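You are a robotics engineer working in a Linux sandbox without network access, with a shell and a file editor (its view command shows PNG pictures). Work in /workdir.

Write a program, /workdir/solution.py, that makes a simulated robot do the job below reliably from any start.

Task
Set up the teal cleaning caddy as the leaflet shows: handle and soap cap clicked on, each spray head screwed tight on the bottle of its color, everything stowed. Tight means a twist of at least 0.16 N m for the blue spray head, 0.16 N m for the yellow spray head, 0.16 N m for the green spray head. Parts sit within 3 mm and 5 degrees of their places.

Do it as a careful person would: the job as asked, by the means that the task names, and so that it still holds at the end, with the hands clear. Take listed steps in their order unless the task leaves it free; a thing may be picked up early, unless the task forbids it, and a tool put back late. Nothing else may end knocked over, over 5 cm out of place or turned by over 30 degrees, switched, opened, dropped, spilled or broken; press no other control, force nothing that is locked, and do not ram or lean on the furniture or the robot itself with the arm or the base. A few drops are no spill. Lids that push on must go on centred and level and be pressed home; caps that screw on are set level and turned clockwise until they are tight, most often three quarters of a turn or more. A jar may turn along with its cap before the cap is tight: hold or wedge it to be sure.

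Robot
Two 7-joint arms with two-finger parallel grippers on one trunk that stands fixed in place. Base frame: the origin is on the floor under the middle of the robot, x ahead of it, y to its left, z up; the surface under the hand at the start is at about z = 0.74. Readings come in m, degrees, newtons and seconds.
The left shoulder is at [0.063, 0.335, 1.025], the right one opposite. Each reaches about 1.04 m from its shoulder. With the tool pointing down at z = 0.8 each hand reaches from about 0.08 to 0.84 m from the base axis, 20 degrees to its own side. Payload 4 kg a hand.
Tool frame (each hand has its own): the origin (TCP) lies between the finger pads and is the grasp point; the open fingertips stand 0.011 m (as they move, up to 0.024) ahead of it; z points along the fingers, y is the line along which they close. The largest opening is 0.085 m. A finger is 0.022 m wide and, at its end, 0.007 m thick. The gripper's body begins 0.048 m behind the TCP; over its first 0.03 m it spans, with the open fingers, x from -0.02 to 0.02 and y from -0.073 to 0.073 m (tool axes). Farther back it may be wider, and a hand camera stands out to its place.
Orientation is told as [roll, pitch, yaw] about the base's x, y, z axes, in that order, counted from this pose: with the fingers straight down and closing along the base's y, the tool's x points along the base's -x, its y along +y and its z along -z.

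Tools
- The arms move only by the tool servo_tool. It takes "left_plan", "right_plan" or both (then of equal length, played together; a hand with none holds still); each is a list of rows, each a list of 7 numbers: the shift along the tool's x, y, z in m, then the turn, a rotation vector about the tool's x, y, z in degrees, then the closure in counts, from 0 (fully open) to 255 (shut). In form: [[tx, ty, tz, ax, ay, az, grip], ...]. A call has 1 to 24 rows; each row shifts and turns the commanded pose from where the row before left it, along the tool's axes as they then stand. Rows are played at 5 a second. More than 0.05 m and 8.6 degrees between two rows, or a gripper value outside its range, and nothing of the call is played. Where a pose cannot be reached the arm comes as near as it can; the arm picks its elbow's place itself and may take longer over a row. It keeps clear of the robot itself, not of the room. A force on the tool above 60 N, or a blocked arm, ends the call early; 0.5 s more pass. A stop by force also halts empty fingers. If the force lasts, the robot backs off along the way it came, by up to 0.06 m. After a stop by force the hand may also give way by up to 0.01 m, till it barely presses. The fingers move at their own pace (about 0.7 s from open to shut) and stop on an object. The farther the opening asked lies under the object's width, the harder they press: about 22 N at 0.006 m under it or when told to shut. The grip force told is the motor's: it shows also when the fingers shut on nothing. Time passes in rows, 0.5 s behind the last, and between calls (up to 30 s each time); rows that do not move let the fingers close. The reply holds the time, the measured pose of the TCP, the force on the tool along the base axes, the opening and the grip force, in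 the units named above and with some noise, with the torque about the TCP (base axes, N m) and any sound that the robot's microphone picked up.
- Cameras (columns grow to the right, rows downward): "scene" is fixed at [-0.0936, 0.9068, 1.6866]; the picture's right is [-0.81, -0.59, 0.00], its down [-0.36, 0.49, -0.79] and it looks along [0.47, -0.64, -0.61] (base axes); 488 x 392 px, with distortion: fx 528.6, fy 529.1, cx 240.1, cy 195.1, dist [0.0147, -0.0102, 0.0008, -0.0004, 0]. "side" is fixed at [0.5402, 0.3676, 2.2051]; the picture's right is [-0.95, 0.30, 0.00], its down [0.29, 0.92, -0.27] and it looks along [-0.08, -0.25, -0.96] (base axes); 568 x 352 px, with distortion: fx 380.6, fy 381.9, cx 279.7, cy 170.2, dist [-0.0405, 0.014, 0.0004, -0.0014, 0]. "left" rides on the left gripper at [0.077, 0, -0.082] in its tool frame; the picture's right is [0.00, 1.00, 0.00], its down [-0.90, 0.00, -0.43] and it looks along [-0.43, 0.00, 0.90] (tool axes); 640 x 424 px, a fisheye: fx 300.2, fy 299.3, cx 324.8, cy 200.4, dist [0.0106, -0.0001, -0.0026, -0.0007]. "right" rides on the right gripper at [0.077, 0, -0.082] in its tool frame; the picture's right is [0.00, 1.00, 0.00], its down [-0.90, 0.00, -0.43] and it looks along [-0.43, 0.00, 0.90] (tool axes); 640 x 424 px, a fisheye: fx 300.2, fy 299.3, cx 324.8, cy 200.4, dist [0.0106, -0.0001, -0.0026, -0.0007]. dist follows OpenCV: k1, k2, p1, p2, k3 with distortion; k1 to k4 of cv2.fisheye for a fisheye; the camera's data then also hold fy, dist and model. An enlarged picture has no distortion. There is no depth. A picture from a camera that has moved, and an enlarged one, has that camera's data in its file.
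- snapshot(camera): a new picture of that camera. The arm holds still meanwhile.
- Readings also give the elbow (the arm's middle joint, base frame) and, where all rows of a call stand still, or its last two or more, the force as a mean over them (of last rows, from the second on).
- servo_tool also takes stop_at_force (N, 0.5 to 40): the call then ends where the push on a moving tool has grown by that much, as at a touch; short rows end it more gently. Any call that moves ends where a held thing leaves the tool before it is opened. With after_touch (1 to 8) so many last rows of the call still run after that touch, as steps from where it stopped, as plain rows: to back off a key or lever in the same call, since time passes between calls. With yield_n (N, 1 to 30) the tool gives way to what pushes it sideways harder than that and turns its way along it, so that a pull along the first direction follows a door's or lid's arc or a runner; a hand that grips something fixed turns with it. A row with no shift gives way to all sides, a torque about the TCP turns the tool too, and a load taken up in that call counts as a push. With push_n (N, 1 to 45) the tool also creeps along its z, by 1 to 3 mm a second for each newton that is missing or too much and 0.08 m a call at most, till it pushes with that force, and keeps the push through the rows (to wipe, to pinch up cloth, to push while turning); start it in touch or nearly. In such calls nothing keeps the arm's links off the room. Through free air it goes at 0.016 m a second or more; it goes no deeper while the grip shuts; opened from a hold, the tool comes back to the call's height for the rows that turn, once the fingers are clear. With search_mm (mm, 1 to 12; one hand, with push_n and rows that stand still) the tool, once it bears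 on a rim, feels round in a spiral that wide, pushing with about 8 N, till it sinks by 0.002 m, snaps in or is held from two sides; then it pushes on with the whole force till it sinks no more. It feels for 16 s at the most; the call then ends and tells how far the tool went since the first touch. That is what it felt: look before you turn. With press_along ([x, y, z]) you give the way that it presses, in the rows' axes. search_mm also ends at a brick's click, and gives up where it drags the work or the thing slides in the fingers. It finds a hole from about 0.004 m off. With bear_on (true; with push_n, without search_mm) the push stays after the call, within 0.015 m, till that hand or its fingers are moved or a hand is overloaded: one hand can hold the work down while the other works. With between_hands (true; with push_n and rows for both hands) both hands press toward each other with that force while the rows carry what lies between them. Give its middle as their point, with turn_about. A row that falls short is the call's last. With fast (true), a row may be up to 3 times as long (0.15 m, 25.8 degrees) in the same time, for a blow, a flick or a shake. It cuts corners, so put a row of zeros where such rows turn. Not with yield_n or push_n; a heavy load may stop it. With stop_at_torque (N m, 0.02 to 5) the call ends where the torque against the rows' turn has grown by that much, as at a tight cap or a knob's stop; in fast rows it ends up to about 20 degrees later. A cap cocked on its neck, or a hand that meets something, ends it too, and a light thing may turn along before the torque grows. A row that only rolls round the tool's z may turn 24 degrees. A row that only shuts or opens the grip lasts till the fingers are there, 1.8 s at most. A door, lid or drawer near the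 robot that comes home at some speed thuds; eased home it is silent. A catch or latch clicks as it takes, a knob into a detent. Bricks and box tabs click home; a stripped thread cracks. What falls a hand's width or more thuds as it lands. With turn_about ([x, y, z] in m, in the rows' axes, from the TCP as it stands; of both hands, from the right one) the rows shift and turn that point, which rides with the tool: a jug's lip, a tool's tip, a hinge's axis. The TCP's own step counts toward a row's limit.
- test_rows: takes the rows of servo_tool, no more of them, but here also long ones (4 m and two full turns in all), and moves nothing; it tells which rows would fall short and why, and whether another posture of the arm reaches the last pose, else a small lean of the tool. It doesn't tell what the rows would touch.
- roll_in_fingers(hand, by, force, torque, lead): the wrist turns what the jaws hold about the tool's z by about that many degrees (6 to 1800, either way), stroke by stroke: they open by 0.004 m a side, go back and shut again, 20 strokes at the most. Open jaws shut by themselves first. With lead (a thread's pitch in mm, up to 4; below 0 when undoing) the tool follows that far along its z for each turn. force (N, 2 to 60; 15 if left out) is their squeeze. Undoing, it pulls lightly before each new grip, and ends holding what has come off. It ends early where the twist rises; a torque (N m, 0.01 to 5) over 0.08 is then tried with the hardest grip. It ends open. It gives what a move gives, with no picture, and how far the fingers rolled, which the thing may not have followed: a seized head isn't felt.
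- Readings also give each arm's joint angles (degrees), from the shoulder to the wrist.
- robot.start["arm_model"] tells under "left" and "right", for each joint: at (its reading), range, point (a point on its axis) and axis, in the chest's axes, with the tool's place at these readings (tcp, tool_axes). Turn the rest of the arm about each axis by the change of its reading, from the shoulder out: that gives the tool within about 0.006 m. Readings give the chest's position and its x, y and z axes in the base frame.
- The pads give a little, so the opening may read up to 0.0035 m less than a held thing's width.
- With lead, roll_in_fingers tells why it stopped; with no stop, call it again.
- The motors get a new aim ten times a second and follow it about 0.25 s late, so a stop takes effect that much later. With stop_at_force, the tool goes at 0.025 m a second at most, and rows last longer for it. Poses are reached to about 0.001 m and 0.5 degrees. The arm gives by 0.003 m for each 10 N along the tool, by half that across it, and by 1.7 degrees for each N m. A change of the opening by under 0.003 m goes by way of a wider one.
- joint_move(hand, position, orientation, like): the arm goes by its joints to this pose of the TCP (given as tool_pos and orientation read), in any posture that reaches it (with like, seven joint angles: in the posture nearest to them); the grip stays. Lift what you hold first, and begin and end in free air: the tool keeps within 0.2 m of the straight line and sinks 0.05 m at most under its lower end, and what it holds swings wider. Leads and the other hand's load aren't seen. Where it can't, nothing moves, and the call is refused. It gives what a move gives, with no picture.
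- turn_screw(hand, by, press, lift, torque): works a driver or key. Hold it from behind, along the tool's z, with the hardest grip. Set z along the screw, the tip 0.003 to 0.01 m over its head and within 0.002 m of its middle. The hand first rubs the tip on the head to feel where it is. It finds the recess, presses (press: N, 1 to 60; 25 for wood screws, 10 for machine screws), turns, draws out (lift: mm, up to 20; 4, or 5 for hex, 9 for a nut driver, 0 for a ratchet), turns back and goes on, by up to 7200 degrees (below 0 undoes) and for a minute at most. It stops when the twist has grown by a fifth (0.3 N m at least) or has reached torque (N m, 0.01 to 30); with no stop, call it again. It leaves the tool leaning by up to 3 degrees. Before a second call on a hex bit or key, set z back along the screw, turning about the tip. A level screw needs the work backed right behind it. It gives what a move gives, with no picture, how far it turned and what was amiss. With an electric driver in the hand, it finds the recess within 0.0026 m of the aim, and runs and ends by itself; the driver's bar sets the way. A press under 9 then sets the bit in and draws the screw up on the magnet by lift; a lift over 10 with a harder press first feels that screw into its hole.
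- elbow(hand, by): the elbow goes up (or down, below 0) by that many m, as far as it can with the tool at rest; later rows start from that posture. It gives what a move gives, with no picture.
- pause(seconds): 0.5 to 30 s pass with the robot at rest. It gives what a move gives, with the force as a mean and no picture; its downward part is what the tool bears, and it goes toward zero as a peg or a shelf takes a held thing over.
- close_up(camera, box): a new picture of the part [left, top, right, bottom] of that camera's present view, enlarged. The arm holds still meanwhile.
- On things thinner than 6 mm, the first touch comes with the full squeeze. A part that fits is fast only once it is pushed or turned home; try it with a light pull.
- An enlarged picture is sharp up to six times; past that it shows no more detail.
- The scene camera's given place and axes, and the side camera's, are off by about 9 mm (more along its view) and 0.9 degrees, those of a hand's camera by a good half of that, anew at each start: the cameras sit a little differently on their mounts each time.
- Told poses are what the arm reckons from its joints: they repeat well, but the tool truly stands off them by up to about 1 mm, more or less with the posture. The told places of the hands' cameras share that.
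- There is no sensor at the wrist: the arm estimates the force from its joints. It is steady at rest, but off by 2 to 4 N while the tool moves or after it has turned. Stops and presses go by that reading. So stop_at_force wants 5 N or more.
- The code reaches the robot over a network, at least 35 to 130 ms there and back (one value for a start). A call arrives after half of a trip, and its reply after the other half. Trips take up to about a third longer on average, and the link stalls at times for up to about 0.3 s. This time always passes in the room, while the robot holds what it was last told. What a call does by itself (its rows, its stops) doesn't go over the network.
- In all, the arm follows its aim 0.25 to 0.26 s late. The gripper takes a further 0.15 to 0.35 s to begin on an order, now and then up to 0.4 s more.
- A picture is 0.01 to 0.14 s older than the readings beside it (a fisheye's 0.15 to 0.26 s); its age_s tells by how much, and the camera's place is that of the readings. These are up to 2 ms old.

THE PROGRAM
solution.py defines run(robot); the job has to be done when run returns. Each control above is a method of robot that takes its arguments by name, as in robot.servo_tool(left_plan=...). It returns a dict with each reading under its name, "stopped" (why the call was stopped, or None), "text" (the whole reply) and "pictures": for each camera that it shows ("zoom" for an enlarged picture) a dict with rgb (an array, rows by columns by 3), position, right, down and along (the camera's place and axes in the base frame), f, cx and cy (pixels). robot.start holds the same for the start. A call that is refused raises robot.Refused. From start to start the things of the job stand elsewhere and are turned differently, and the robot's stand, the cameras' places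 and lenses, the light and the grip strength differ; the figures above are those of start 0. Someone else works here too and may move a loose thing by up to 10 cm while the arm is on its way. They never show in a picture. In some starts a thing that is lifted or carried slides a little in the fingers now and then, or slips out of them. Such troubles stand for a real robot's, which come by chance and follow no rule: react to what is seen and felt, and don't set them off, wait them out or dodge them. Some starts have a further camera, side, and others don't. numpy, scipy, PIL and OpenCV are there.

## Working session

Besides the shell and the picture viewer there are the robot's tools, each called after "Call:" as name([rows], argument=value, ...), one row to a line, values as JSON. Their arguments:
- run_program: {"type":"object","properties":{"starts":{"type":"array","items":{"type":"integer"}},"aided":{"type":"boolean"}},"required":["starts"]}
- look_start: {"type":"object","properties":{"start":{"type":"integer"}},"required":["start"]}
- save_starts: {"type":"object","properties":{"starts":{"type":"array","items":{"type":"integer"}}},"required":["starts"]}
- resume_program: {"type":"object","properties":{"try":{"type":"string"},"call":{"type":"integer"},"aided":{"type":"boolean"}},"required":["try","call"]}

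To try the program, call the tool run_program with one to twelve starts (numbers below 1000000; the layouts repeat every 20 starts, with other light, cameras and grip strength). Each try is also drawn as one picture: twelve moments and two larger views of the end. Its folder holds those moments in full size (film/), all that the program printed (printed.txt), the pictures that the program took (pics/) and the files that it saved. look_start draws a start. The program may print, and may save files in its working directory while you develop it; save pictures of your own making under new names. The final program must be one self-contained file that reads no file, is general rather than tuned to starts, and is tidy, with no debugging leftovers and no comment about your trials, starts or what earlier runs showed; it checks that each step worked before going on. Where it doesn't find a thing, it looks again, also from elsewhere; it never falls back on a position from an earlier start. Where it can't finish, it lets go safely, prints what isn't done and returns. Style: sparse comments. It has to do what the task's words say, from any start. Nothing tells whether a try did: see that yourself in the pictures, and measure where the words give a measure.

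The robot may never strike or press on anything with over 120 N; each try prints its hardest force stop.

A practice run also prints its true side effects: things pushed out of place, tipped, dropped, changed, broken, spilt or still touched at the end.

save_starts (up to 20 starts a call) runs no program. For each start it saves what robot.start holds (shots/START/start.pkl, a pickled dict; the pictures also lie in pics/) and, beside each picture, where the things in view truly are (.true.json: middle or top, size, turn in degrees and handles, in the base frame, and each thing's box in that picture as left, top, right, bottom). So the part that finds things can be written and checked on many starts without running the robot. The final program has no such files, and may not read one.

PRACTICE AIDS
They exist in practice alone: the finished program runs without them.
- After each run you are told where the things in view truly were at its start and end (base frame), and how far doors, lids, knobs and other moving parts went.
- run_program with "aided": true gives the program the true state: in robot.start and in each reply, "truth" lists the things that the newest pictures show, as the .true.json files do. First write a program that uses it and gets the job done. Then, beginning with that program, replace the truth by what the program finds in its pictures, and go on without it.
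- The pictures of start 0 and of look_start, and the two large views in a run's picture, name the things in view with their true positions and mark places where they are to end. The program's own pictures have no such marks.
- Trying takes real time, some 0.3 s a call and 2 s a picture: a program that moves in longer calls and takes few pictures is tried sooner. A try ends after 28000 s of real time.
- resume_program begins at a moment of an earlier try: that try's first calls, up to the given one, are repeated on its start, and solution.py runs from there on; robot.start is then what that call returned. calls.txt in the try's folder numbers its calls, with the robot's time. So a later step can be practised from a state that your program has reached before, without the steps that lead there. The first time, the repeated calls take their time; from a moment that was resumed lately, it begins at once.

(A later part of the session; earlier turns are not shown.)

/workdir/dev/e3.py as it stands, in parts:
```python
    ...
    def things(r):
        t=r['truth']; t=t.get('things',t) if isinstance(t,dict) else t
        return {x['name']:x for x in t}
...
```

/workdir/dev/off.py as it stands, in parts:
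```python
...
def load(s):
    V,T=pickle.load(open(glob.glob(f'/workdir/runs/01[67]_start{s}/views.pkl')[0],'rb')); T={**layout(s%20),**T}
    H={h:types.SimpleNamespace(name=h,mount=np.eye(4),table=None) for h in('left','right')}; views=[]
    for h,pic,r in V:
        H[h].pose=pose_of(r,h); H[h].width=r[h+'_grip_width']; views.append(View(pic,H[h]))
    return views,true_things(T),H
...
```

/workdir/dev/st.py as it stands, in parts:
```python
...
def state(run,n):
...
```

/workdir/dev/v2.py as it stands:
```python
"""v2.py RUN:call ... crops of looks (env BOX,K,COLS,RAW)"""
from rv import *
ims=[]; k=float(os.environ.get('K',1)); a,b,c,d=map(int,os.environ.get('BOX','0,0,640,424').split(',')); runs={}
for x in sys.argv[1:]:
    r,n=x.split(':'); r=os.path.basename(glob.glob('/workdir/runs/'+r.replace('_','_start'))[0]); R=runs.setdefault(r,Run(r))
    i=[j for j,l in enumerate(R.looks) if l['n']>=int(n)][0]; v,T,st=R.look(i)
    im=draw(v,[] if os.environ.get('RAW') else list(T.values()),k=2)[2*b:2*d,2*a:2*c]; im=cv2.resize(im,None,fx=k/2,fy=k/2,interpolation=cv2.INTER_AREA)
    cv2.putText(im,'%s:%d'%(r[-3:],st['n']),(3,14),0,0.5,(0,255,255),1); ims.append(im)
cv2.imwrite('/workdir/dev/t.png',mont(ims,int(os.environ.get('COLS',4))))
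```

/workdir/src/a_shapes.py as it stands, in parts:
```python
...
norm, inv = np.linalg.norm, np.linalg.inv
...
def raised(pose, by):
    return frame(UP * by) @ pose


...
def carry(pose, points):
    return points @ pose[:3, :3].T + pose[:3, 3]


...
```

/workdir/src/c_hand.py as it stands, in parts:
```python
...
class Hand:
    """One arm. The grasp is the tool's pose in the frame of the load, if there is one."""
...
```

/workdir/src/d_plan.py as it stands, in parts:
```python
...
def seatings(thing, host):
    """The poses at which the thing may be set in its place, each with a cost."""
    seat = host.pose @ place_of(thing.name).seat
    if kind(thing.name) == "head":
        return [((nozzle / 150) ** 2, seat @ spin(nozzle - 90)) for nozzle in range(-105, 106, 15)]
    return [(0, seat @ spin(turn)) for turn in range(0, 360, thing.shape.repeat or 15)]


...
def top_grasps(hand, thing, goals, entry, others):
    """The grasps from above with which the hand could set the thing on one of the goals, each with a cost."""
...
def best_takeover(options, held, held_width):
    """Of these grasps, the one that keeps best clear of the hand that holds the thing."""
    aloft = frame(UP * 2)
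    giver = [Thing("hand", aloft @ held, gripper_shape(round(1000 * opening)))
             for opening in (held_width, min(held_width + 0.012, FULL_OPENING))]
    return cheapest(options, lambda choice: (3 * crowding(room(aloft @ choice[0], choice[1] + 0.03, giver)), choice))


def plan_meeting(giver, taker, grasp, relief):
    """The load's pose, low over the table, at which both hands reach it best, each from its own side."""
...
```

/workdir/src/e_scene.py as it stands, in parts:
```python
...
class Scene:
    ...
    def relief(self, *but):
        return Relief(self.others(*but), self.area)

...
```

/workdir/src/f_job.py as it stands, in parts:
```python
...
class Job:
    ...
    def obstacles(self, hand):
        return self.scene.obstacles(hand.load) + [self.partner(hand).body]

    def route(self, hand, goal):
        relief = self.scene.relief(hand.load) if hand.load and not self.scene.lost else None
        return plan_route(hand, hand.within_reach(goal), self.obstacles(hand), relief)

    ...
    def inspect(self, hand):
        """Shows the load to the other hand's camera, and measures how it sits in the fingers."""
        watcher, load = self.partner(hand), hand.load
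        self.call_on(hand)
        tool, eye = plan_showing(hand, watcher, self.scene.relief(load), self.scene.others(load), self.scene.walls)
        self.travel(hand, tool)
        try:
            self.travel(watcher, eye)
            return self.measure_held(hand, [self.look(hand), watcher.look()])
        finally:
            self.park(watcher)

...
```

```bash
cd /workdir; cut -c1-330 /tmp/b.txt; for d in runs/035*; do echo "== $d"; grep -E "DROPPED|TROUBLE|TRUTH|PASS_ON|SET_ASIDE|UNHEM|measure_held|REFUSED|Error|plan_move .*(head|handle) 0 " $d/log.txt | grep -v "forced drop" | sed -E 's/ +/ /g; s/TROUBLE/T/; s/measure_held/mh/' | cut -c1-125 | head -70; done | head -150
```

```text
7 67s 
8 66s EARLY eraser: take r w50 p40 r12, ASIDE [ 0.62 -0.22] t0 | turn yellow head [np.float64(-95.0), np.float64(50.0)] | green head: take l w19 p48 r12, put p48 | turn green head [np.float64(-50.0), np.float64(95.0)]
9 158s 
10 104s 
11 77s 
12 92s EARLY soap cap: take r w26 p8 r6, ASIDE [ 0.47 -0.44] t0
13 83s turn green head [np.float64(-105.0), np.float64(10.0)]
14 127s 
15 91s 
16 115s EARLY eraser: take r w50 p16 r12, ASIDE [ 0.5  -0.42] t0
17 101s 
18 88s 
19 78s 
== runs/035_start30
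 28 80 DROPPED handle frac 0.29 [ 550.5 -309.1 888.7] lowest 808
 29 82 T the handle isn't where it was
 50 121 TRUTH slotted holder moved [ 0. -4. 0.] yaw 0 tilt 0
 59 134 mh right -> True handle base [ 0.5 -0. 0.3] turn [-0. -0. -0.1] err [-0.1 -0.8 -2. ] yaw 0.2 tilt 0.1/0
 172 304 DROPPED blue head frac 0.11 [535.2 321.9 926.4] lowest 846
 173 306 T the blue head isn't where it was
 254 489 TRUTH blue spray head moved [-3. 3. -6.] yaw 1 tilt 0
 272 520 DROPPED yellow head frac 0.13 [650.5 337.1 925.4] lowest 845
 273 522 T the yellow head isn't where it was
 350 680 TRUTH yellow spray head moved [-1. -1. -6.] yaw 0 tilt 0
 364 704 DROPPED green head frac 0.33 [708.3 294. 847.6] lowest 768
 365 706 T the green head isn't where it was
 395 778 plan_move green head 0 0.136 -> (12.78 left pitch 32 w 4 open 34 roll 4) 
 409 813 PASS_ON left 0.109
 411 821 T stopped in row 22 (left hand): the held thing left the tool; the commanded pose is now the measured one
 411 821 T the green head isn't where it was
 419 834 TRUTH leaflet moved [-5. 0. 0.] yaw 1 tilt 0
 442 886 plan_move green head 0 0.02 -> (4.769 left pitch 5 w 58 open 85 roll -81) 
 457 925 PASS_ON left 0.109
 467 943 mh left -> True green head base [ 0.7 0. -0.7] turn [-0. 1.5 0. ] err [0.2 0.6 0.1] yaw -0.8 tilt 52.0/52
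 487 979 mh right -> True green head base [ 0.6 -0. 0.4] turn [-0.1 0.5 0. ] err [0.7 0.2 0.5] yaw 0.2 tilt 0.8/1
 533 1081 TRUTH green spray head moved [-4. 5. -6.] yaw -31 tilt 0
== runs/035_start41
 29 81 DROPPED handle frac 0.45 [ 564.7 -333.4 866.6] lowest 785
 30 82 T the handle isn't where it was
 35 89 TRUTH eraser pad moved [-91. 73. -35.] yaw -25 tilt 90
 35 89 TRUTH soap cap moved [-1. 14. 1.] yaw 5 tilt 3
 80 201 plan_move handle 0 0.02 -> (3.403 right pitch 14 w 19 open 49 roll 14) 
 98 244 PASS_ON right 0.056
 108 260 mh right -> True handle base [-1. 0. 0.1] turn [-0.2 0.2 0. ] err [-0.7 -0.2 -0.3] yaw -0.5 tilt 45.4/46
 125 293 mh left -> True handle base [ 0.5 -0.2 0.9] turn [ 0.1 0.4 -0. ] err [-0.5 0.3 -1.2] yaw -0.1 tilt 0.5/1
 242 477 DROPPED blue head frac 0.08 [524.3 289.8 937.3] lowest 857
 243 479 T the blue head isn't where it was
 291 593 TRUTH yellow spray head moved [-28. -30. 0.] yaw -10 tilt 0
 291 593 TRUTH green spray head moved [-35. -17. 0.] yaw 12 tilt 0
 291 593 TRUTH drying stand moved [-26. -29. 0.] yaw 9 tilt 0
 292 593 mh left -> True blue head base [-1.1 -0. 0.6] turn [ 0. -0.4 -0. ] err [-0.3 0. -0.1] yaw -0.1 tilt 0.4/1
 335 691 TRUTH blue spray head moved [ 1. 2. -6.] yaw 1 tilt 0
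 339 701 T the yellow head isn't where it was
 365 768 DROPPED yellow head frac 0.36 [661.9 178.2 847.5] lowest 767
 366 770 T the yellow head isn't where it was
 400 845 plan_move yellow head 0 0.02 -> (12.06 left pitch 31 w 4 open 34 roll 29) 
 413 879 PASS_ON left 0.109
 422 904 T the yellow head slipped out
 429 920 T the yellow head isn't where it was
 489 1069 plan_move yellow head 0 0.02 -> (12.03 left pitch 31 w 4 open 34 roll 29) 
 501 1104 PASS_ON left 0.109
 509 1127 T the yellow head slipped out
 514 1141 T the yellow head isn't where it was
 544 1202 plan_move yellow head 0 0.02 -> (12.06 left pitch 30 w 4 open 34 roll 29) 
 557 1232 PASS_ON left 0.109
 567 1257 T the yellow head slipped out
 574 1273 T the yellow head isn't where it was
 612 1362 plan_move yellow head 0 0.02 -> (12.07 left pitch 31 w 4 open 34 roll 23) 
 623 1390 PASS_ON left 0.109
 632 1412 T the yellow head slipped out
 640 1428 T the yellow head isn't where it was
 self.mh(giver, [self.look(giver), taker.look()])
 File "solution.py", line 1838, in mh
 if s.t - s.start.get('time_s', 0) > globals().get('CAP', 2100): raise TimeoutError('dev time cap')
TimeoutError: dev time cap
== runs/035_start44
 55 160 DROPPED handle frac 0.00 [ 536.4 -300.1 855.6] lowest 772
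 56 161 T the handle isn't where it was
 90 220 mh right -> True handle base [ 2. 0.3 -0.1] turn [-0.1 0.6 0.1] err [ 0. 0.1 -1.3] yaw -0.1 tilt 0.5/1
 153 313 T stopped in row 1 (left hand): the held thing left the tool; the commanded pose is now the measured one
 153 313 T the yellow bottle isn't where it was
 231 452 DROPPED blue head frac 0.26 [457.1 330.6 905. ] lowest 824
 232 454 T the blue head isn't where it was
 285 574 TRUTH yellow spray head moved [37. -1. 0.] yaw 14 tilt 0
 285 574 TRUTH green spray head moved [23. 11. 0.] yaw 12 tilt 0
 285 574 TRUTH drying stand moved [35. -1. 0.] yaw 12 tilt 0
 286 574 mh left -> True blue head base [-0.4 -0.1 -0.2] turn [-0.1 -2.1 -0.1] err [0.1 0.2 0.5] yaw -0.2 tilt 2.3/2
 294 590 T the blue head has slid
 303 608 mh left -> True blue head base [ 1.3 -0. 2. ] turn [-0. 0.4 -0. ] err [0.2 0.3 0.1] yaw -0.2 tilt 0.4/0
 349 705 TRUTH blue spray head moved [-2. 0. -6.] yaw 0 tilt 0
 353 713 T the yellow head isn't where it was
 383 782 DROPPED yellow head frac 0.43 [478. 314.6 847.2] lowest 766
 384 784 T the yellow head isn't where it was
 415 847 plan_move yellow head 0 0.02 -> (4.591 left pitch 4 w 58 open 85 roll 12) 
 429 884 PASS_ON left 0.109
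 431 890 T stopped in row 11 (left hand): the held thing left the tool; the commanded pose is now the measured one
 431 890 T the yellow head isn't where it was
 459 946 plan_move yellow head 0 0.02 -> (10.89 left pitch 31 w 4 open 34 roll -54) 
 473 986 PASS_ON left 0.109
 482 1007 mh left -> True yellow head base [ 0.6 0.2 -3.2] turn [-0.2 -0. 0. ] err [2.7 0.7 2.2] yaw -0.2 tilt 75.8/75
 500 1043 mh right -> True yellow head base [ 3.3 -0. -1.8] turn [ 0. 1. -0.] err [-0.5 -0.4 0.1] yaw -0.1 tilt 1.2/1
 555 1167 TRUTH yellow spray head moved [ 2. 1. -6.] yaw 0 tilt 0
 572 1192 DROPPED green head frac 0.12 [711.1 412.6 941.2] lowest 861
 573 1194 T the green head isn't where it was
 645 1366 T the green head isn't where it was
 682 1466 T the green head isn't where it was
 if s.t - s.start.get('time_s', 0) > globals().get('CAP', 2100): raise TimeoutError('dev time cap')
TimeoutError: dev time cap
== runs/035_start51
 27 78 DROPPED handle frac 0.20 [ 550.2 -310.2 888.1] lowest 807
 28 80 T the handle isn't where it was
 62 140 mh right -> True handle base [-0.5 0.3 0.9] turn [-0.1 -0.2 0. ] err [ 0.8 -0.6 -1.2] yaw -0.2 tilt 0.3/1
 173 320 DROPPED blue head frac 0.50 [557.3 280.3 880.7] lowest 800
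 174 322 T the blue head isn't where it was
 236 493 plan_move blue head 0 0.138 -> (inf None) 
 236 493 T the blue head is hemmed in
 236 493 UNHEM blue head
 276 634 plan_move blue head 0 0.02 -> (12.56 left pitch 33 w 4 open 34 roll 63) 
 290 675 PASS_ON left 0.109
 298 695 mh left -> True blue head base [ 2.9 -0. -2.9] turn [0. 6.1 0. ] err [-4.3 4.7 4.7] yaw 10.8 tilt 55.4/48
 319 737 mh right -> True blue head base [ 3. -0. 1.2] turn [-0. 3.7 -0. ] err [-0.2 0.3 0.6] yaw -0.4 tilt 3.6/3
 378 859 TRUTH blue spray head moved [ 6. -9. -6.] yaw -45 tilt 0
 397 890 DROPPED yellow head frac 0.50 [538.5 244.9 906.7] lowest 827
 398 892 T the yellow head isn't where it was
 448 1018 mh left -> True yellow head base [ 0.1 -0. 0.4] turn [-0. -2.3 -0. ] err [ 0.9 0.2 -0.2] yaw -0.2 tilt 2.5/2
 496 1129 TRUTH yellow spray head moved [ 10. -14. -6.] yaw -75 tilt 0
 511 1155 DROPPED green head frac 0.52 [515.9 205.7 904.6] lowest 825
 512 1157 T the green head isn't where it was
 543 1229 plan_move green head 0 0.02 -> (11.18 left pitch 37 w 4 open 34 roll -87) 
 555 1262 PASS_ON left 0.109
 565 1284 mh left -> True green head base [ 1.1 -0.2 2.6] turn [0.2 2. 0.2] err [ 1.2 -1.9 -0.3] yaw -0.7 tilt 74.3/75
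 576 1311 T stopped in row 17 (right hand): the held thing left the tool; the commanded pose is now the measured one
 576 1311 T the green head isn't where it was
 611 1392 plan_move green head 0 0.02 -> (9.539 left pitch 3 w 4 open 34 roll -56) 
 626 1440 PASS_ON left 0.109
 628 1447 T stopped in row 13 (left hand): the held thing left the tool; the commanded pose is now the measured one
 628 1447 T the green head isn't where it was
 if any(t['centre'][2] < 0.5 for t in s.now.values()): raise TimeoutError('on the floor')
TimeoutError: on the floor
```

```bash
cd /workdir && f(){ awk -v a=$2 -v b=$3 '$1>=a && $1<=b' runs/035_start$1/log.txt | grep -v "search\|note \|travel\|PARK" | sed -E 's/ +/ /g' | cut -c1-150; echo; }; f 41 405 432; f 30 404 412; f 44 424 432; f 51 566 577; f 51 622 629; f 44 573 700 | grep -v "measure [^g]" | head -40
```

```text
 406 872 feel left [668.7 270.1 790.1] 10 -> False z 789.2 lag [-0.5 -0.2 -0.9] w 34.1/0 F [ 1.4 -1.4 -0.4]
 408 873 measure yellow head 0.3 -> (0.6028 174) by [-0.4 -0.6 0.3] 0.6 err [-0.2 -1.4 3.2] yaw 0.9 tilt 103.4/100
 409 875 jaws left 0 -> None z 789.6 lag [-0.3 -0.5 -0.5] w 0.0/19 F [ 1.4 -1. -1. ]
 413 879 PASS_ON left 0.109
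 413 879 plan_meeting left right [ 1.2 0. 53.2] -> [508.3 58.1 890.5] 
 422 904 TROUBLE the yellow head slipped out
 423 906 jaws right 0.0616 -> None z 957.8 lag [ 0. 0. -0.] w 61.7/0 F [-2.8 2.2 3.1]
 429 920 RECOVER 
 429 920 TROUBLE the yellow head isn't where it was
 430 922 jaws left 0.012 -> None z 878.5 lag [0. 0. 0.1] w 12.1/0 F [ 3. -0.9 -2.7]
 431 924 FIND yellow head

 405 808 measure green head 0.3 -> (0.5835 180) by [-0.1 0.1 0.2] -0.1 err [ 0.1 -0.5 1.3] yaw 0.5 tilt 101.5/100
 406 810 jaws left 0 -> None z 786.9 lag [-0.1 0.4 -0.5] w 4.0/27 F [-1.2 0.4 0.2]
 409 813 PASS_ON left 0.109
 409 813 plan_meeting left right [-1.2 0. 53.2] -> [592.7 220.9 905.5] 
 411 821 stopped: stopped in row 22 (left hand): the held thing left the tool
 411 821 TROUBLE stopped in row 22 (left hand): the held thing left the tool; the commanded pose is now the measured one
 411 821 RECOVER 
 411 821 TROUBLE the green head isn't where it was
 412 823 jaws left 0.012 -> None z 853.8 lag [-0.3 -2.4 0.7] w 11.9/0 F [0.8 0.4 0.6]

 426 880 measure yellow head 0.3 -> (0.5985 184) by [0.5 0.3 0.3] 0.5 err [-0.7 -0. 1.4] yaw 0.8 tilt 101.3/100
 427 883 jaws left 0 -> None z 771.1 lag [0.2 0.1 0.4] w 57.5/40 F [ 0.6 -1.4 1.1]
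 429 884 PASS_ON left 0.109
 429 884 plan_meeting left right [ 1.2 0. 53.2] -> [581.1 -19.4 900.5] 
 431 890 stopped: stopped in row 11 (left hand): the held thing left the tool
 431 890 TROUBLE stopped in row 11 (left hand): the held thing left the tool; the commanded pose is now the measured one
 431 890 RECOVER 
 431 890 TROUBLE the yellow head isn't where it was
 432 892 jaws left 0.012 -> None z 903.1 lag [0.5 0.9 0.4] w 11.9/0 F [ 1.8 -0.9 0.8]

 567 1290 feel right [507.2 84.8 960.6] 10 -> False z 960.8 lag [-0.1 -0.8 0.2] w 49.6/0 F [-0.3 -0.9 -1.4]
 569 1293 jaws right 0 -> None z 961.7 lag [-0.8 -0.5 1.1] w 19.5/29 F [ 1.2 -0.3 -1.1]
 570 1295 jaws left 0.016 -> None z 947.3 lag [ 0.5 -0.6 -0.1] w 16.0/0 F [ 0.8 -4.2 -1.7]
 574 1304 plan_showing right left walls -> ([535.8 -70. 925.2] [550. 138.1 964. ]) 
 576 1311 stopped: stopped in row 17 (right hand): the held thing left the tool
 576 1311 heard: thud
 576 1311 TROUBLE stopped in row 17 (right hand): the held thing left the tool; the commanded pose is now the measured one
 576 1311 RECOVER 
 576 1311 TROUBLE the green head isn't where it was
 577 1313 jaws right 0.012 -> None z 942.0 lag [ 0. -0.1 0. ] w 12.0/0 F [ 3.3 -2.7 4.2]

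 623 1436 measure green head 0.3 -> (0.5319 198) by [-0.4 0.2 -0.1] 0.1 err [ 1.2 0.1 -1.1] yaw 0.3 tilt 100.2/100
 624 1438 jaws left 0 -> None z 788.1 lag [-0.3 -0.4 0.1] w 4.0/25 F [0.2 1.7 0.2]
 626 1440 PASS_ON left 0.109
 626 1440 plan_meeting left right [ 1.2 0. 53.2] -> [ 516.5 -257.6 838.6] 
 628 1447 stopped: stopped in row 13 (left hand): the held thing left the tool
 628 1447 heard: thud
 628 1447 TROUBLE stopped in row 13 (left hand): the held thing left the tool; the commanded pose is now the measured one
 628 1447 RECOVER 
 628 1447 TROUBLE the green head isn't where it was
 629 1449 jaws left 0.012 -> None z 887.3 lag [-0.6 0.8 -0.4] w 12.0/0 F [ 0.3 -0.2 -0.6]

 573 1194 TROUBLE forced drop
 573 1194 RECOVER 
 573 1194 TROUBLE the green head isn't where it was
 574 1195 jaws left 0.012 -> None z 1013.6 lag [0. 0. 0.] w 11.9/0 F [ 1.4 -1.2 -0.6]
 575 1197 FIND green head
 586 1220 measure green bottle -> (0.8127 104) by [-0.1 0.2 -0. ] -0.0 err [-0.6 -0.5 0.2] yaw 0.0 tilt 0.0/0
 586 1220 seek green head -> False err [ 2.1 -84.2 95.9] yaw 20.1 tilt 3.0/55
 586 1220 LOOK_ALL_OVER 
 617 1278 seek green head -> True err [ 5.7 -14.9 21.2] yaw 178.6 tilt 56.7/55
 638 1340 seek green head -> True err [ 1.3 -15.6 35. ] yaw -167.8 tilt 75.9/55
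 638 1340 FIT green head
 638 1340 plan_move green head 0.109 0.02 -> (2.101 left pitch 44 w 19 open 49 roll 68) 
 645 1366 measure green head 0.3 -> (0.2661 133) by [0. 0. 0.] 0.0 err [ 1.3 -15.6 35. ] yaw -167.8 tilt 75.9/55
 645 1366 TROUBLE the green head isn't where it was
 645 1366 RECOVER 
 647 1368 FIND green head
 661 1393 measure green bottle -> (0.7468 182) by [0.3 0.1 0. ] -0.0 err [-0.8 -1. 0.1] yaw 0.0 tilt 0.0/0
 661 1393 seek green head -> True err [-0.2 -0.3 0. ] yaw 0.3 tilt 54.3/55
 679 1449 seek green head -> True err [ 4.8 -14.8 26.2] yaw -168.1 tilt 62.7/55
 679 1449 FIT green head
 679 1449 plan_move green head 0.109 0.02 -> (1.655 left pitch 23 w 19 open 49 roll -92) 
 682 1466 measure green head 0.3 -> (0.2301 132) by [0. 0. 0.] -0.0 err [ 4.8 -14.8 26.2] yaw -168.1 tilt 62.7/55
 682 1466 TROUBLE the green head isn't where it was
 682 1466 RECOVER 
 683 1468 FIND green head
 698 1498 measure green bottle -> (0.7769 182) by [ 0.4 -0.1 0. ] -0.0 err [-0.1 -1.1 0.1] yaw 0.0 tilt 0.0/0
 698 1498 seek green head -> True err [0.1 0.2 0.2] yaw -0.5 tilt 54.3/55
 700 1514 CRASH Traceback (most recent call last):
 700 1514 END cpu 384
```

```bash
cd /workdir/dev; export OMP_NUM_THREADS=1 OPENBLAS_NUM_THREADS=1; COLS=4 K=0.62 RAW=1 python3 v2.py 035_41:411 035_41:421 035_41:422 035_30:408 035_44:428 035_51:565 035_51:625 035_44:645
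```

```text
(no output)
```

View /workdir/dev/t.png

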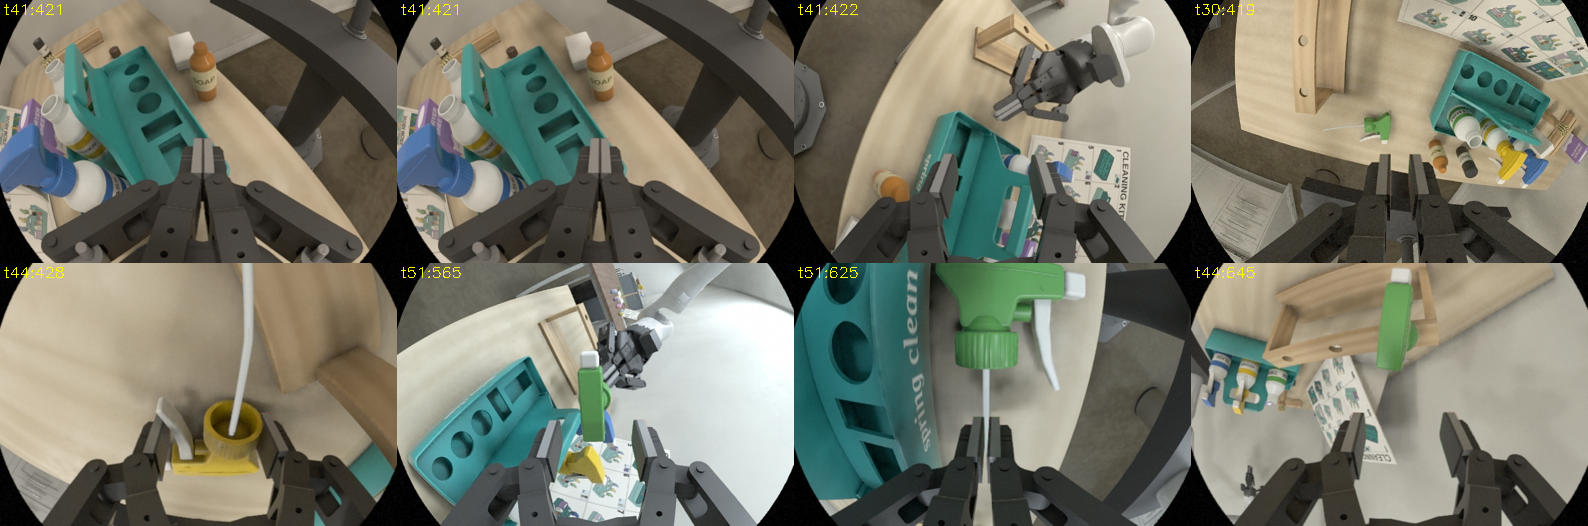

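```bash
cd /workdir/dev; export OMP_NUM_THREADS=1 OPENBLAS_NUM_THREADS=1; cat > q4.py <<'EOF'
from st import *
Hand.can_follow=lambda h,p:True
S,L=pickle.load(open('/workdir/runs/035_start51/state.pkl','rb'))
job=state('035_51',611); sc=job.scene; print(np.round(sc.area,3))
l=[l for l in L if l['n']>=625][0]; h=job.hands[0]; t=sc.things['green head']
h.__dict__.update({k:v for k,v in l['hands'][0].items() if k!='load'}); h.load=t; h.aim=h.pose=raised(h.pose,.02); t.pose=h.pose@inv(h.grasp)
goals=seatings(t,sc.things['green bottle']); tk=job.hands[1]
_,ch=best_takeover(top_grasps(tk,t,goals,.109,sc.obstacles(t)),h.grasp,h.width); m=plan_meeting(h,tk,ch[0],sc.relief(t))
r=job.route(h,m@h.grasp); print(t.middle,m[:3,3]); 
for i,p in enumerate(r): print(i,carry(p@inv(h.grasp),t.shape.middle).round(3),end=' | ')
EOF
python3 q4.py
```

```text
('fit', 'green head') 611
[ 0.36  0.95 -0.5   0.73]
[0.417 0.126 0.782] [ 0.517 -0.258  0.839]Traceback (most recent call last):
  File "/workdir/dev/q4.py", line 10, in <module>
    for i,p in enumerate(r): print(i,carry(p@inv(h.grasp),t.shape.middle).round(3),end=' | ')
               ~~~~~~~~~^^^
TypeError: 'NoneType' object is not iterable
```

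```bash
cd /workdir; ls; ls src dev; wc -l src/*; cat build.sh
```

```text
__pycache__
build.sh
dev
pics
runs
shots
solution.py
src
src_bak1
src_bak2
src_bak3
src_bak4
start0
dev:
_r.py
cal.pkl
e1.py
e2.py
e3.py
e4.py
ed.py
f1.py
f2.py
f3.py
f66.png
f67.png
f69.png
f72.png
fing.py
geo.py
geo2.pkl
geo5.pkl
geo5.py
last.sh
lay.py
lg.sh
lib0.py
lib1.py
m_right.png
m_scene.png
mont.py
off.py
p1.py
p2.py
p3.py
p4.py
p5.py
p6.py
p7.py
p8.py
pk.py
prof.py
prof2.py
q1.py
q10.py
q11.py
q12.py
q2.py
q3.py
q4.py
q5.pkl
q5.py
q6.py
q7.py
q8.py
q9.py
rect.py
resume.py
rv.py
s1.py
s2.py
sheet.py
st.py
t.png
t1.py
t10.py
t11.py
t12.py
t13.py
t14.py
t15.py
t16.py
t17.py
t2.py
t3.py
t4.py
t5.py
t6.py
t7.py
t8.py
t9.py
tones.pkl
undef.py
v2.py
x1.py
x2.py
x3.py
x4.py
x5.py

src:
a_shapes.py
b_vision.py
c_hand.py
d_plan.py
e_scene.py
f_job.py
z_debug.py
   332 src/a_shapes.py
   496 src/b_vision.py
   210 src/c_hand.py
   409 src/d_plan.py
   225 src/e_scene.py
   560 src/f_job.py
   124 src/z_debug.py
  2356 total
#!/bin/sh
# build.sh [extra files]: solution.py = src/[a-x]_*.py + extras
cd /workdir; cat src/[a-x]_*.py "$@" > solution.py; python3 -m py_compile solution.py && wc -l solution.py
```

```bash
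cd /workdir; cp -r src src_bak5; sed -n 1,420p src/f_job.py
```

```text
# ---------------------------------------------------------------- the job

STATIONS = ((0.38, 0.38, 1.13, 130, 0), (0.62, 0.2, 1.13, 130, 12), (0.6, 0.3, 1.12, 20, 0))
PECKS = [spin(way) @ frame((far, 0, 0)) @ spin(-way) for far, ways in ((0.0018, (0, 180, 60, 240, 120, 300)), (0.0035, (0, 180)))
         for way in ways]
LIGHT_PUSH, FIRM_PUSH, TWIST = 10, 40, 0.18
MOST_TRIES = 7


class Missing(Trouble):
    """A thing has to be sought anew."""

    def __init__(self, thing):
        super().__init__(f"the {thing.name} isn't where it was")
        self.thing = thing


class Job:
    def __init__(self, robot):
        self.robot, self.scene = robot, None
        self.hands = [Hand(robot, name) for name in ("left", "right")]
        self.busy, self.faint, self.hemmed, self.checked = None, set(), set(), False
        self.unvetted = list(PARTS[PARTS.index("dryer box"):])

    # ---- getting about

    def partner(self, hand):
        return self.hands[hand is self.hands[0]]

    def obstacles(self, hand):
        return self.scene.obstacles(hand.load) + [self.partner(hand).body]

    def route(self, hand, goal):
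        relief = self.scene.relief(hand.load) if hand.load and not self.scene.lost else None
        return plan_route(hand, hand.within_reach(goal), self.obstacles(hand), relief)

    def travel(self, hand, goal):
        route = self.route(hand, goal)
        if not route and abs(hand.joints[2]) > 30:
            self.unwind(hand)
            route = self.route(hand, goal)
        if not route:
            raise Trouble(f"no clear way for the {hand.name} hand")
        hand.follow(route)

    def rest(self, hand):
        return hand.station(0.42, 0.52 if hand.side > 0 else max(self.scene.area[2] + 0.07, -0.52), 1.15, 0)

    def unwind(self, hand):
        """Rises as far as the arm will, and goes to rest by the joints, which puts the arm in its usual posture."""
        hand.play(climb(hand, hand.aim, 1.04 - carry(hand.aim, hand.skin)[:, 2].min()))
        hand.aim = hand.pose
        if carry(hand.pose, hand.skin)[:, 2].min() > 0.98:
            hand.swing(self.rest(hand))

    def park(self, hand):
        self.travel(hand, self.rest(hand))
        if abs(hand.joints[2]) > 30:
            hand.swing(self.rest(hand))
        if hand is self.busy:
            self.busy = None

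    def call_on(self, hand):
        if self.busy and (self.busy is not hand or abs(hand.joints[2]) > 60):
            self.park(self.busy)
        self.busy = hand

    # ---- looking

    def look(self, hand):
        return self.scene.bound(hand.look())

    def survey(self):
        views = []
        for hand in self.hands:
            own, way = [View(self.robot.start["pictures"][hand.name], hand)], np.copysign(1, hand.roll)
            for x, y, z, roll, pitch in STATIONS:
                hand.swing(hand.station(x, hand.side * y, z, way * roll, pitch))
                own.append(hand.look())
            find_mount(own)
            views += own
        scene = self.scene = Scene(views)
        caddy = scene.things["caddy"]
        for hand in self.hands:
            hand.swing(hand.station(0.42, 0.45 * hand.side, 1.15, 0))
        for name in SEARCH_ORDER:
            if not scene.seek(name, scene.area, views):
                views += self.look_all_over()
                scene.seek(name, scene.area, views, anyhow=True)
            if name == "caddy" and name not in scene.lost:
                adjust(views, {caddy: resting(caddy)}, [], (3, 2, 2), self.hands)
                scene.seek(name, around(caddy.place, 0.015), views)
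            if name == "green head":
                scene.add_racks()

    def look_around(self, spot, count):
        """Views of a spot on the table from different sides, taken by a hand that is free."""
        target, things, taken, views = np.r_[spot[:2], TABLE + 0.04], self.scene.obstacles(), [], []
        marker = Thing("soap cap", frame(target))
        screens = [thing for thing in things if thing.name != "caddy"]

        def further(choice):
            free = room(choice[1], FULL_OPENING, things, (0,), 0.05)
            return crowding(free - 0.038) + 2 * hidden(choice[1], marker, marker.pose, screens), choice

        for _ in range(count):
            options = []
            for hand, away, bearing in itertools.product(self.hands, (0.16, 0.26, 0.4, 0.55), range(0, 360, 15)):
                tool = facing(target, away, 1.14, bearing)
                alike = sum(max(0, 1 - abs(wrap(bearing - other)) / 80) for other in taken)
                cost = strain(hand, tool, 0) + 3 * away + 4 * alike + 0.7 * (hand is not self.busy) + 4 * bool(hand.load)
                options.append((cost, (hand, tool, bearing)))
            _, choice = cheapest(options, further)
            if not choice:
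                raise Trouble("no way to get a look")
            hand, tool, bearing = choice
            self.call_on(hand)
            self.travel(hand, tool)
            taken.append(bearing)
            views.append(self.look(hand))
        return views

    def look_all_over(self):
        return [view for y in (-0.38, 0, 0.38) for view in self.look_around(np.array([0.55, y]), 2)]

    def find(self, thing):
        """Seeks a thing that isn't where it was, and all else that has moved: nearby first, then all over."""
        scene, spot, given_up = self.scene, thing.middle, self.scene.lost - {thing.name}
        scene.lost.add(thing.name)
        views = self.look_around(spot, 3)
        scene.review(views, [hand.load for hand in self.hands])
        for area in (around(spot, 0.22), scene.area):
            sought = [scene.things[name] for name in SEARCH_ORDER if name in scene.lost - given_up]
            if sought and area is scene.area:
                views += self.look_all_over()
            for other in sought:
                if scene.seek(other.name, area, views, anyhow=True) and other.tilt > 1:
                    scene.seek(other.name, around(other.middle, 0.1), self.look_around(other.middle, 4), anyhow=True)

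    def confirm(self, thing, view):
        """Measures a thing, and makes sure that it is about where it was thought to be."""
        before, least = thing.middle, THERE.get(thing.name, 0.3) * (0.6 if thing.name in self.faint else 1)
        score, count = self.scene.measure(thing, [view], least)
        if score < least and count > 30:
            raise Missing(thing)
        if norm(thing.middle - before) > 0.008:
            raise Trouble(f"the {thing.name} has moved")

    def inspect(self, hand):
        """Shows the load to the other hand's camera, and measures how it sits in the fingers."""
        watcher, load = self.partner(hand), hand.load
        self.call_on(hand)
        tool, eye = plan_showing(hand, watcher, self.scene.relief(load), self.scene.others(load), self.scene.walls)
        self.travel(hand, tool)
        try:
            self.travel(watcher, eye)
            return self.measure_held(hand, [self.look(hand), watcher.look()])
        finally:
            self.park(watcher)

    def measure_held(self, hand, views):
        """Measures the load in its own hand's view and one from across. Tells whether they bear it out."""
        (hand.held, across), load, fingers, others = views, hand.load, hand.body, self.scene.others(hand.load)
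        self.check_load(hand)
        adjust([across], {fingers: (hand.pose, (0.0015,) * 3 + (0.01,) * 3)}, [load, *others], (4, 2, 2))
        across.tool = hand.pose @ inv(fingers.pose) @ across.tool
        pose, score = fit_held(load, hand.pads, views, [hand.body, *others])
        if score > 0.25:
            load.pose, hand.grasp = pose, inv(pose) @ hand.pose
        return score > 0.25

    def check_load(self, hand, view=None, must_show=False):
        if hand.lost_load():
            raise Trouble(f"the {hand.load.name} slipped out")
        slide = slide_of(hand.load, hand.held, view, self.scene.others(hand.load)) if view else 0
        if (0.003 * must_show if slide is None else slide) > hand.leeway:
            hand.leeway *= 1.5
            raise Trouble(f"the {hand.load.name} has slid")

    # ---- taking and putting

    def take(self, thing, plan):
        if not plan:
            self.hemmed.add(thing.name)
            raise Trouble(f"the {thing.name} is hemmed in")
        hand, grasp, back = plan.hand, inv(thing.pose) @ plan.tool, hover_over(thing, plan.tool)
        self.call_on(hand)
        thing.failed.append(plan.tool)
        hand.closure = closure_for(plan.opening)
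        self.travel(hand, backed(plan.tool, back))
        self.confirm(thing, self.look(hand))
        hand.play([hand.within_reach(backed(thing.pose @ grasp, back))])
        if hand.feel(thing.pose @ grasp, 10):
            self.hemmed.add(thing.name)
            raise Missing(thing)
        hand.follow([thing.pose @ grasp])
        self.confirm(thing, self.look(hand))
        if gap(thing.pose @ grasp, hand.aim)[0] > 0.0015:
            hand.move(thing.pose @ grasp)
        hand.pinch(plan.width, 12) if thing.name == "dryer box" else hand.jaws(0)
        if abs(hand.width - plan.width) > 0.004:
            raise Missing(thing)
        off = carry(inv(hand.pose), (thing.pose @ grasp)[:3, 3]) * (1, 0, 1)
        hand.load, hand.grasp, self.checked = thing, plan.grasp @ frame(-off), False
        thing.pose, thing.failed = hand.pose @ inv(hand.grasp), []
        self.scene.seats.pop(thing.name, None)
        self.scene.racked.pop(thing.name, None)
        return hand

    def pick_up(self, thing, goals):
        """Takes a thing so that it can go to one of the goals: best at once, else by way of the other hand,
        else by way of a better place on the table."""
        others, fallen, entry = self.scene.obstacles(thing), thing.tilt > 35, place_of(thing.name).entry
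        lift = max(0.02, lift_for(carry(thing.pose, thing.shape.skin), others) + 0.008)
        _, plan = plan_move(self.hands, thing, goals, entry, lift, others)
        if kind(thing.name) in TOPPLING and not (plan and grips_flats(plan.grasp)):
            grasps = {hand: top_grasps(self.partner(hand), thing, goals, entry, others) for hand in self.hands}
            aloft = [(0, raised(thing.pose @ spin(turn), lift)) for turn in range(0, 360, thing.shape.repeat)]
            plan = plan_move(self.hands, thing, aloft, 0, lift, others,
                             lambda hand, grasp, width: best_takeover(grasps[hand], grasp, width)[0])[1] or plan
        hand = self.take(thing, plan or plan_move(self.hands, thing, self.scene.clearings(thing), HOVER, lift, others)[1])
        hand.held, hand.leeway = self.look(hand), 0.0015
        hand.move(raised(hand.aim, lift))
        if fallen and (way := way_from_under(carry(hand.aim, hand.skin), others)):
            hand.follow([frame(shift) @ hand.aim for shift in way])
        return hand

    def pass_on(self, giver, goals, entry):
        """Lets the other hand take the load over from above, if it can. Gives the hand that has it then."""
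        thing, taker, others = giver.load, self.partner(giver), self.scene.obstacles(giver.load)
        _, choice = best_takeover(top_grasps(taker, thing, goals, entry, others), giver.grasp, giver.width)
        meeting = choice and plan_meeting(giver, taker, choice[0], self.scene.relief(thing))
        if meeting is None:
            return giver
        grasp, width = choice
        self.travel(giver, meeting @ giver.grasp)
        taker.closure = closure_for(width + 0.03)
        try:
            self.travel(taker, thing.pose @ raised(grasp, 0.055))
            self.measure_held(giver, [self.look(giver), taker.look()])
            taker.move(thing.pose @ raised(grasp, 0.055))
            if not taker.feel(thing.pose @ grasp, 10):
                taker.follow([taker.aim])
                taker.jaws(0)
            if abs(taker.width - width) > 0.004:
                raise Trouble(f"the {thing.name} couldn't be handed over")
            taker.load, taker.grasp, taker.leeway = thing, grasp, giver.leeway
            giver.load, giver.grasp, self.busy = None, DOWN, taker
        finally:
            free = self.partner(self.busy)
            free.jaws(free.width + 0.012)
            free.move(free.within_reach(free.aim @ RETREAT))
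            self.park(free)
        return taker

    def goal_for(self, hand, goals, entry):
        options = reachings(hand, hand.grasp, goals, entry)
        return best_goal(options, hand.load, hand.grasp, hand.width, self.scene.obstacles(hand.load))[1]

    def let_go(self, hand):
        thing, hand.load, hand.grasp = hand.load, None, DOWN
        hand.jaws(hand.width + 0.007)
        hand.move(hand.within_reach(backed(hand.aim, hover_over(thing, hand.aim))))

    def release(self, hand, host, seat):
        """Lets go of the load, which sits on the host, and looks whether it stays there."""
        thing, scene = hand.load, self.scene
        scene.seat(thing, host, seat)
        self.let_go(hand)
        view = self.look(hand)
        scene.measure(scene.things["caddy"], [view])
        for bottle in scene.riders(scene.things["caddy"]):
            if kind(bottle.name) == "bottle" and bottle is not thing and not scene.riders(bottle):
                scene.measure(bottle, [view], 0.45)
        score, count = scene.measure(thing, [view])
        if count > 40 and score < 0.25:
            raise Missing(thing)

    def set_aside(self, hand):
        thing, goal = hand.load, self.goal_for(hand, self.scene.clearings(hand.load), HOVER)
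        if goal is None:
            raise Trouble(f"no room to set the {thing.name} down")
        self.call_on(hand)
        self.travel(hand, raised(goal @ hand.grasp, HOVER))
        self.lower(hand)
        self.find(thing)

    def lower(self, hand):
        """Lowers the load until it touches, and leaves it there."""
        hand.feel(raised(hand.aim, TABLE - 0.008 - carry(hand.load.pose, hand.load.shape.corners)[:, 2].min()))
        hand.play([hand.pose])
        self.let_go(hand)

    def put(self, hand, host, seat, entry):
        thing, scene, screws = hand.load, self.scene, kind(hand.load.name) == "head"
        over, near = ((0.006, 0, entry + 0.012), UP * 0.016) if screws else (UP * (entry + HOVER), UP * (entry + 0.006))
        inside = 0.0065 if screws else min(0.015, entry - 0.0025)

        def tool_at(stop):
            return host.pose @ seat @ frame(stop) @ hand.grasp

        def aim_at(stop):
            view = self.look(hand)
            self.confirm(scene.things["caddy"], view)
            if host.name != "caddy":
                scene.measure(host, [view])
            self.check_load(hand, view, stop is over)
            hand.move(hand.within_reach(tool_at(stop)))

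        self.call_on(hand)
        self.travel(hand, tool_at(over))
        aim_at(over)
        if hand.feel(tool_at(near)) and gap(hand.pose, tool_at(near))[0] > 0.01 * screws:
            raise Trouble(f"the {thing.name} met something")
        hand.follow([hand.aim])
        aim_at(near)
        for nudge in [np.eye(4), *PECKS]:
            home = host.pose @ seat @ nudge @ hand.grasp
            if nudge[:2, 3].any():
                hand.play([raised(pose, hand.height_over(pose) + 0.004) for pose in (hand.pose, hand.pose, home, home, home)])
            hand.feel(raised(home, -0.003))
            if hand.height_over(home) < (entry - 0.008 if thing.name == "handle" else inside):
                break
        if hand.height_over(home) >= inside:
            if host.name in scene.seats:
                scene.seat(host, scene.things["caddy"], place_of(host.name).seat)
            raise Trouble(f"the {thing.name} didn't go in")
        if thing.name in CLICKING:
            self.press_home(hand, home)
        hand.play([raised(home, hand.height_over(home))])
        self.release(hand, host, seat if thing.shape.repeat else place_of(thing.name).seat)

    def press_home(self, hand, home):
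        for force in (10, 20, 32):
            if "snap" not in hand.sounds:
                hand.press(raised(home, hand.height_over(home)), force)
        if "snap" in hand.sounds:
            self.scene.fast.add(hand.load.name)

    # ---- the steps

    def make_room(self, name):
        """Sets a part aside that would be hemmed in when its turn comes."""
        thing = self.scene.things[name]
        host, later = self.scene.foresee(thing)
        _, plan = plan_move(self.hands, thing, seatings(thing, host), place_of(name).entry, 0.02, later)
        if not plan or room(plan.tool, plan.opening, later) < 0.005:
            self.set_aside(self.pick_up(thing, []))
        self.unvetted.remove(name)

    def unhem(self, name):
        """Carries the caddy a little way from a part that lies against it, and looks at the part anew."""
        scene = self.scene
        thing, caddy, handle = (scene.things[key] for key in (name, "caddy", "handle"))
        self.hemmed.remove(name)
        shifts = scene.retreats(thing) if "handle" in scene.fast & set(scene.seats) else []
        plan = shifts and plan_move(self.hands, handle, [(0, handle.pose)], 0, 0, scene.obstacles(handle))[1]
        shifts = [frame(shift) for shift in shifts if plan and plan.hand.reaches(frame(shift + 0.01 * UP) @ plan.tool)]
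        if shifts:
            seat, hand = scene.seats["handle"][1], self.take(handle, plan)
            start, end = hand.aim, shifts[0] @ hand.aim
            for pose in (raised(start, 0.006), raised(end, 0.006), end):
                hand.move(pose, 0.006)
            scene.shift(caddy, shifts[0] @ caddy.pose)
            self.release(hand, caddy, seat)
        self.find(thing)

    def straighten(self, name):
        """Stands a part up that leans in its well, where it would jam if it were lifted."""
        thing = self.scene.things[name]
        upright = self.scene.righted(thing)
        motion = upright @ inv(thing.pose)
        hand = self.take(thing, plan_move(self.hands, thing, [(0, upright)], 0, 0, self.scene.obstacles(thing))[1])
        hand.move(motion @ hand.aim, 0.004)
        self.lower(hand)
        self.find(thing)

    def fit(self, name):
        scene, place = self.scene, place_of(name)
        thing, host = scene.things[name], scene.things[place.host]
        hand = next((hand for hand in self.hands if hand.load is thing), None)
        again, found, goals = bool(hand), thing.pose, seatings(thing, host)
        hand = first = hand or self.pick_up(thing, goals)
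        twisted = thing.shape.repeat and abs(found[:3, 0] @ thing.pose[:3, 0]) < 0.99
        if kind(name) in TOPPLING and (not grips_flats(hand.grasp) or self.goal_for(hand, goals, place.entry) is None):
            hand = self.pass_on(hand, goals, place.entry)
        goal = self.goal_for(hand, goals, place.entry)
        if goal is not None and (again or twisted or hand is not first or lean_of(found) > 5 or name == "handle"):
            goal = self.goal_for(hand, goals, place.entry) if self.inspect(hand) or not again else None
        if goal is None:
            self.set_aside(hand)
        else:
            self.put(hand, host, inv(host.pose) @ goal, place.entry)

    def click(self, name):
        """Presses a part that sits in its place. One that bears the hardest push without sinking is home."""
        scene, thing = self.scene, self.scene.things[name]
        host, seat = scene.seats[name]
        hand = self.take(thing, plan_move(self.hands, thing, seatings(thing, host), 0, 0, scene.obstacles(thing))[1])
        self.press_home(hand, hand.aim)
        hand.play([hand.pose])
        scene.fast.add(name)
        self.release(hand, host, seat)

    def stroke(self, hand, axis, start, end, force, **options):
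        """Turns the head about the axis, bearing down on it. Tells whether the twist stopped it."""
        turns = np.linspace(start, end, int(abs(end - start) / (15 if options.get("fast") else 3)) + 2)
        sinking = THREAD_PITCH / 360 * (0 < force < FIRM_PUSH)
        poses = [hand.pressing(raised(axis, sinking * (turn - start)) @ spin(turn) @ hand.grasp, force) for turn in turns]
        if gap(hand.aim, poses[0])[0] > 0.001:
            poses = glide(hand.aim, poses[0], stride=0.008) + poses
        stopped = hand.play(poses + poses[-1:], **options)
        self.check_load(hand)
        return "torque" in (stopped or "")

    def tighten(self, name):
        """Works the head like a ratchet: pressed down, the bottle stands; lifted, it turns back with the head.
        The head is tight when it has sunk by the thread's depth and bears the twist."""
```

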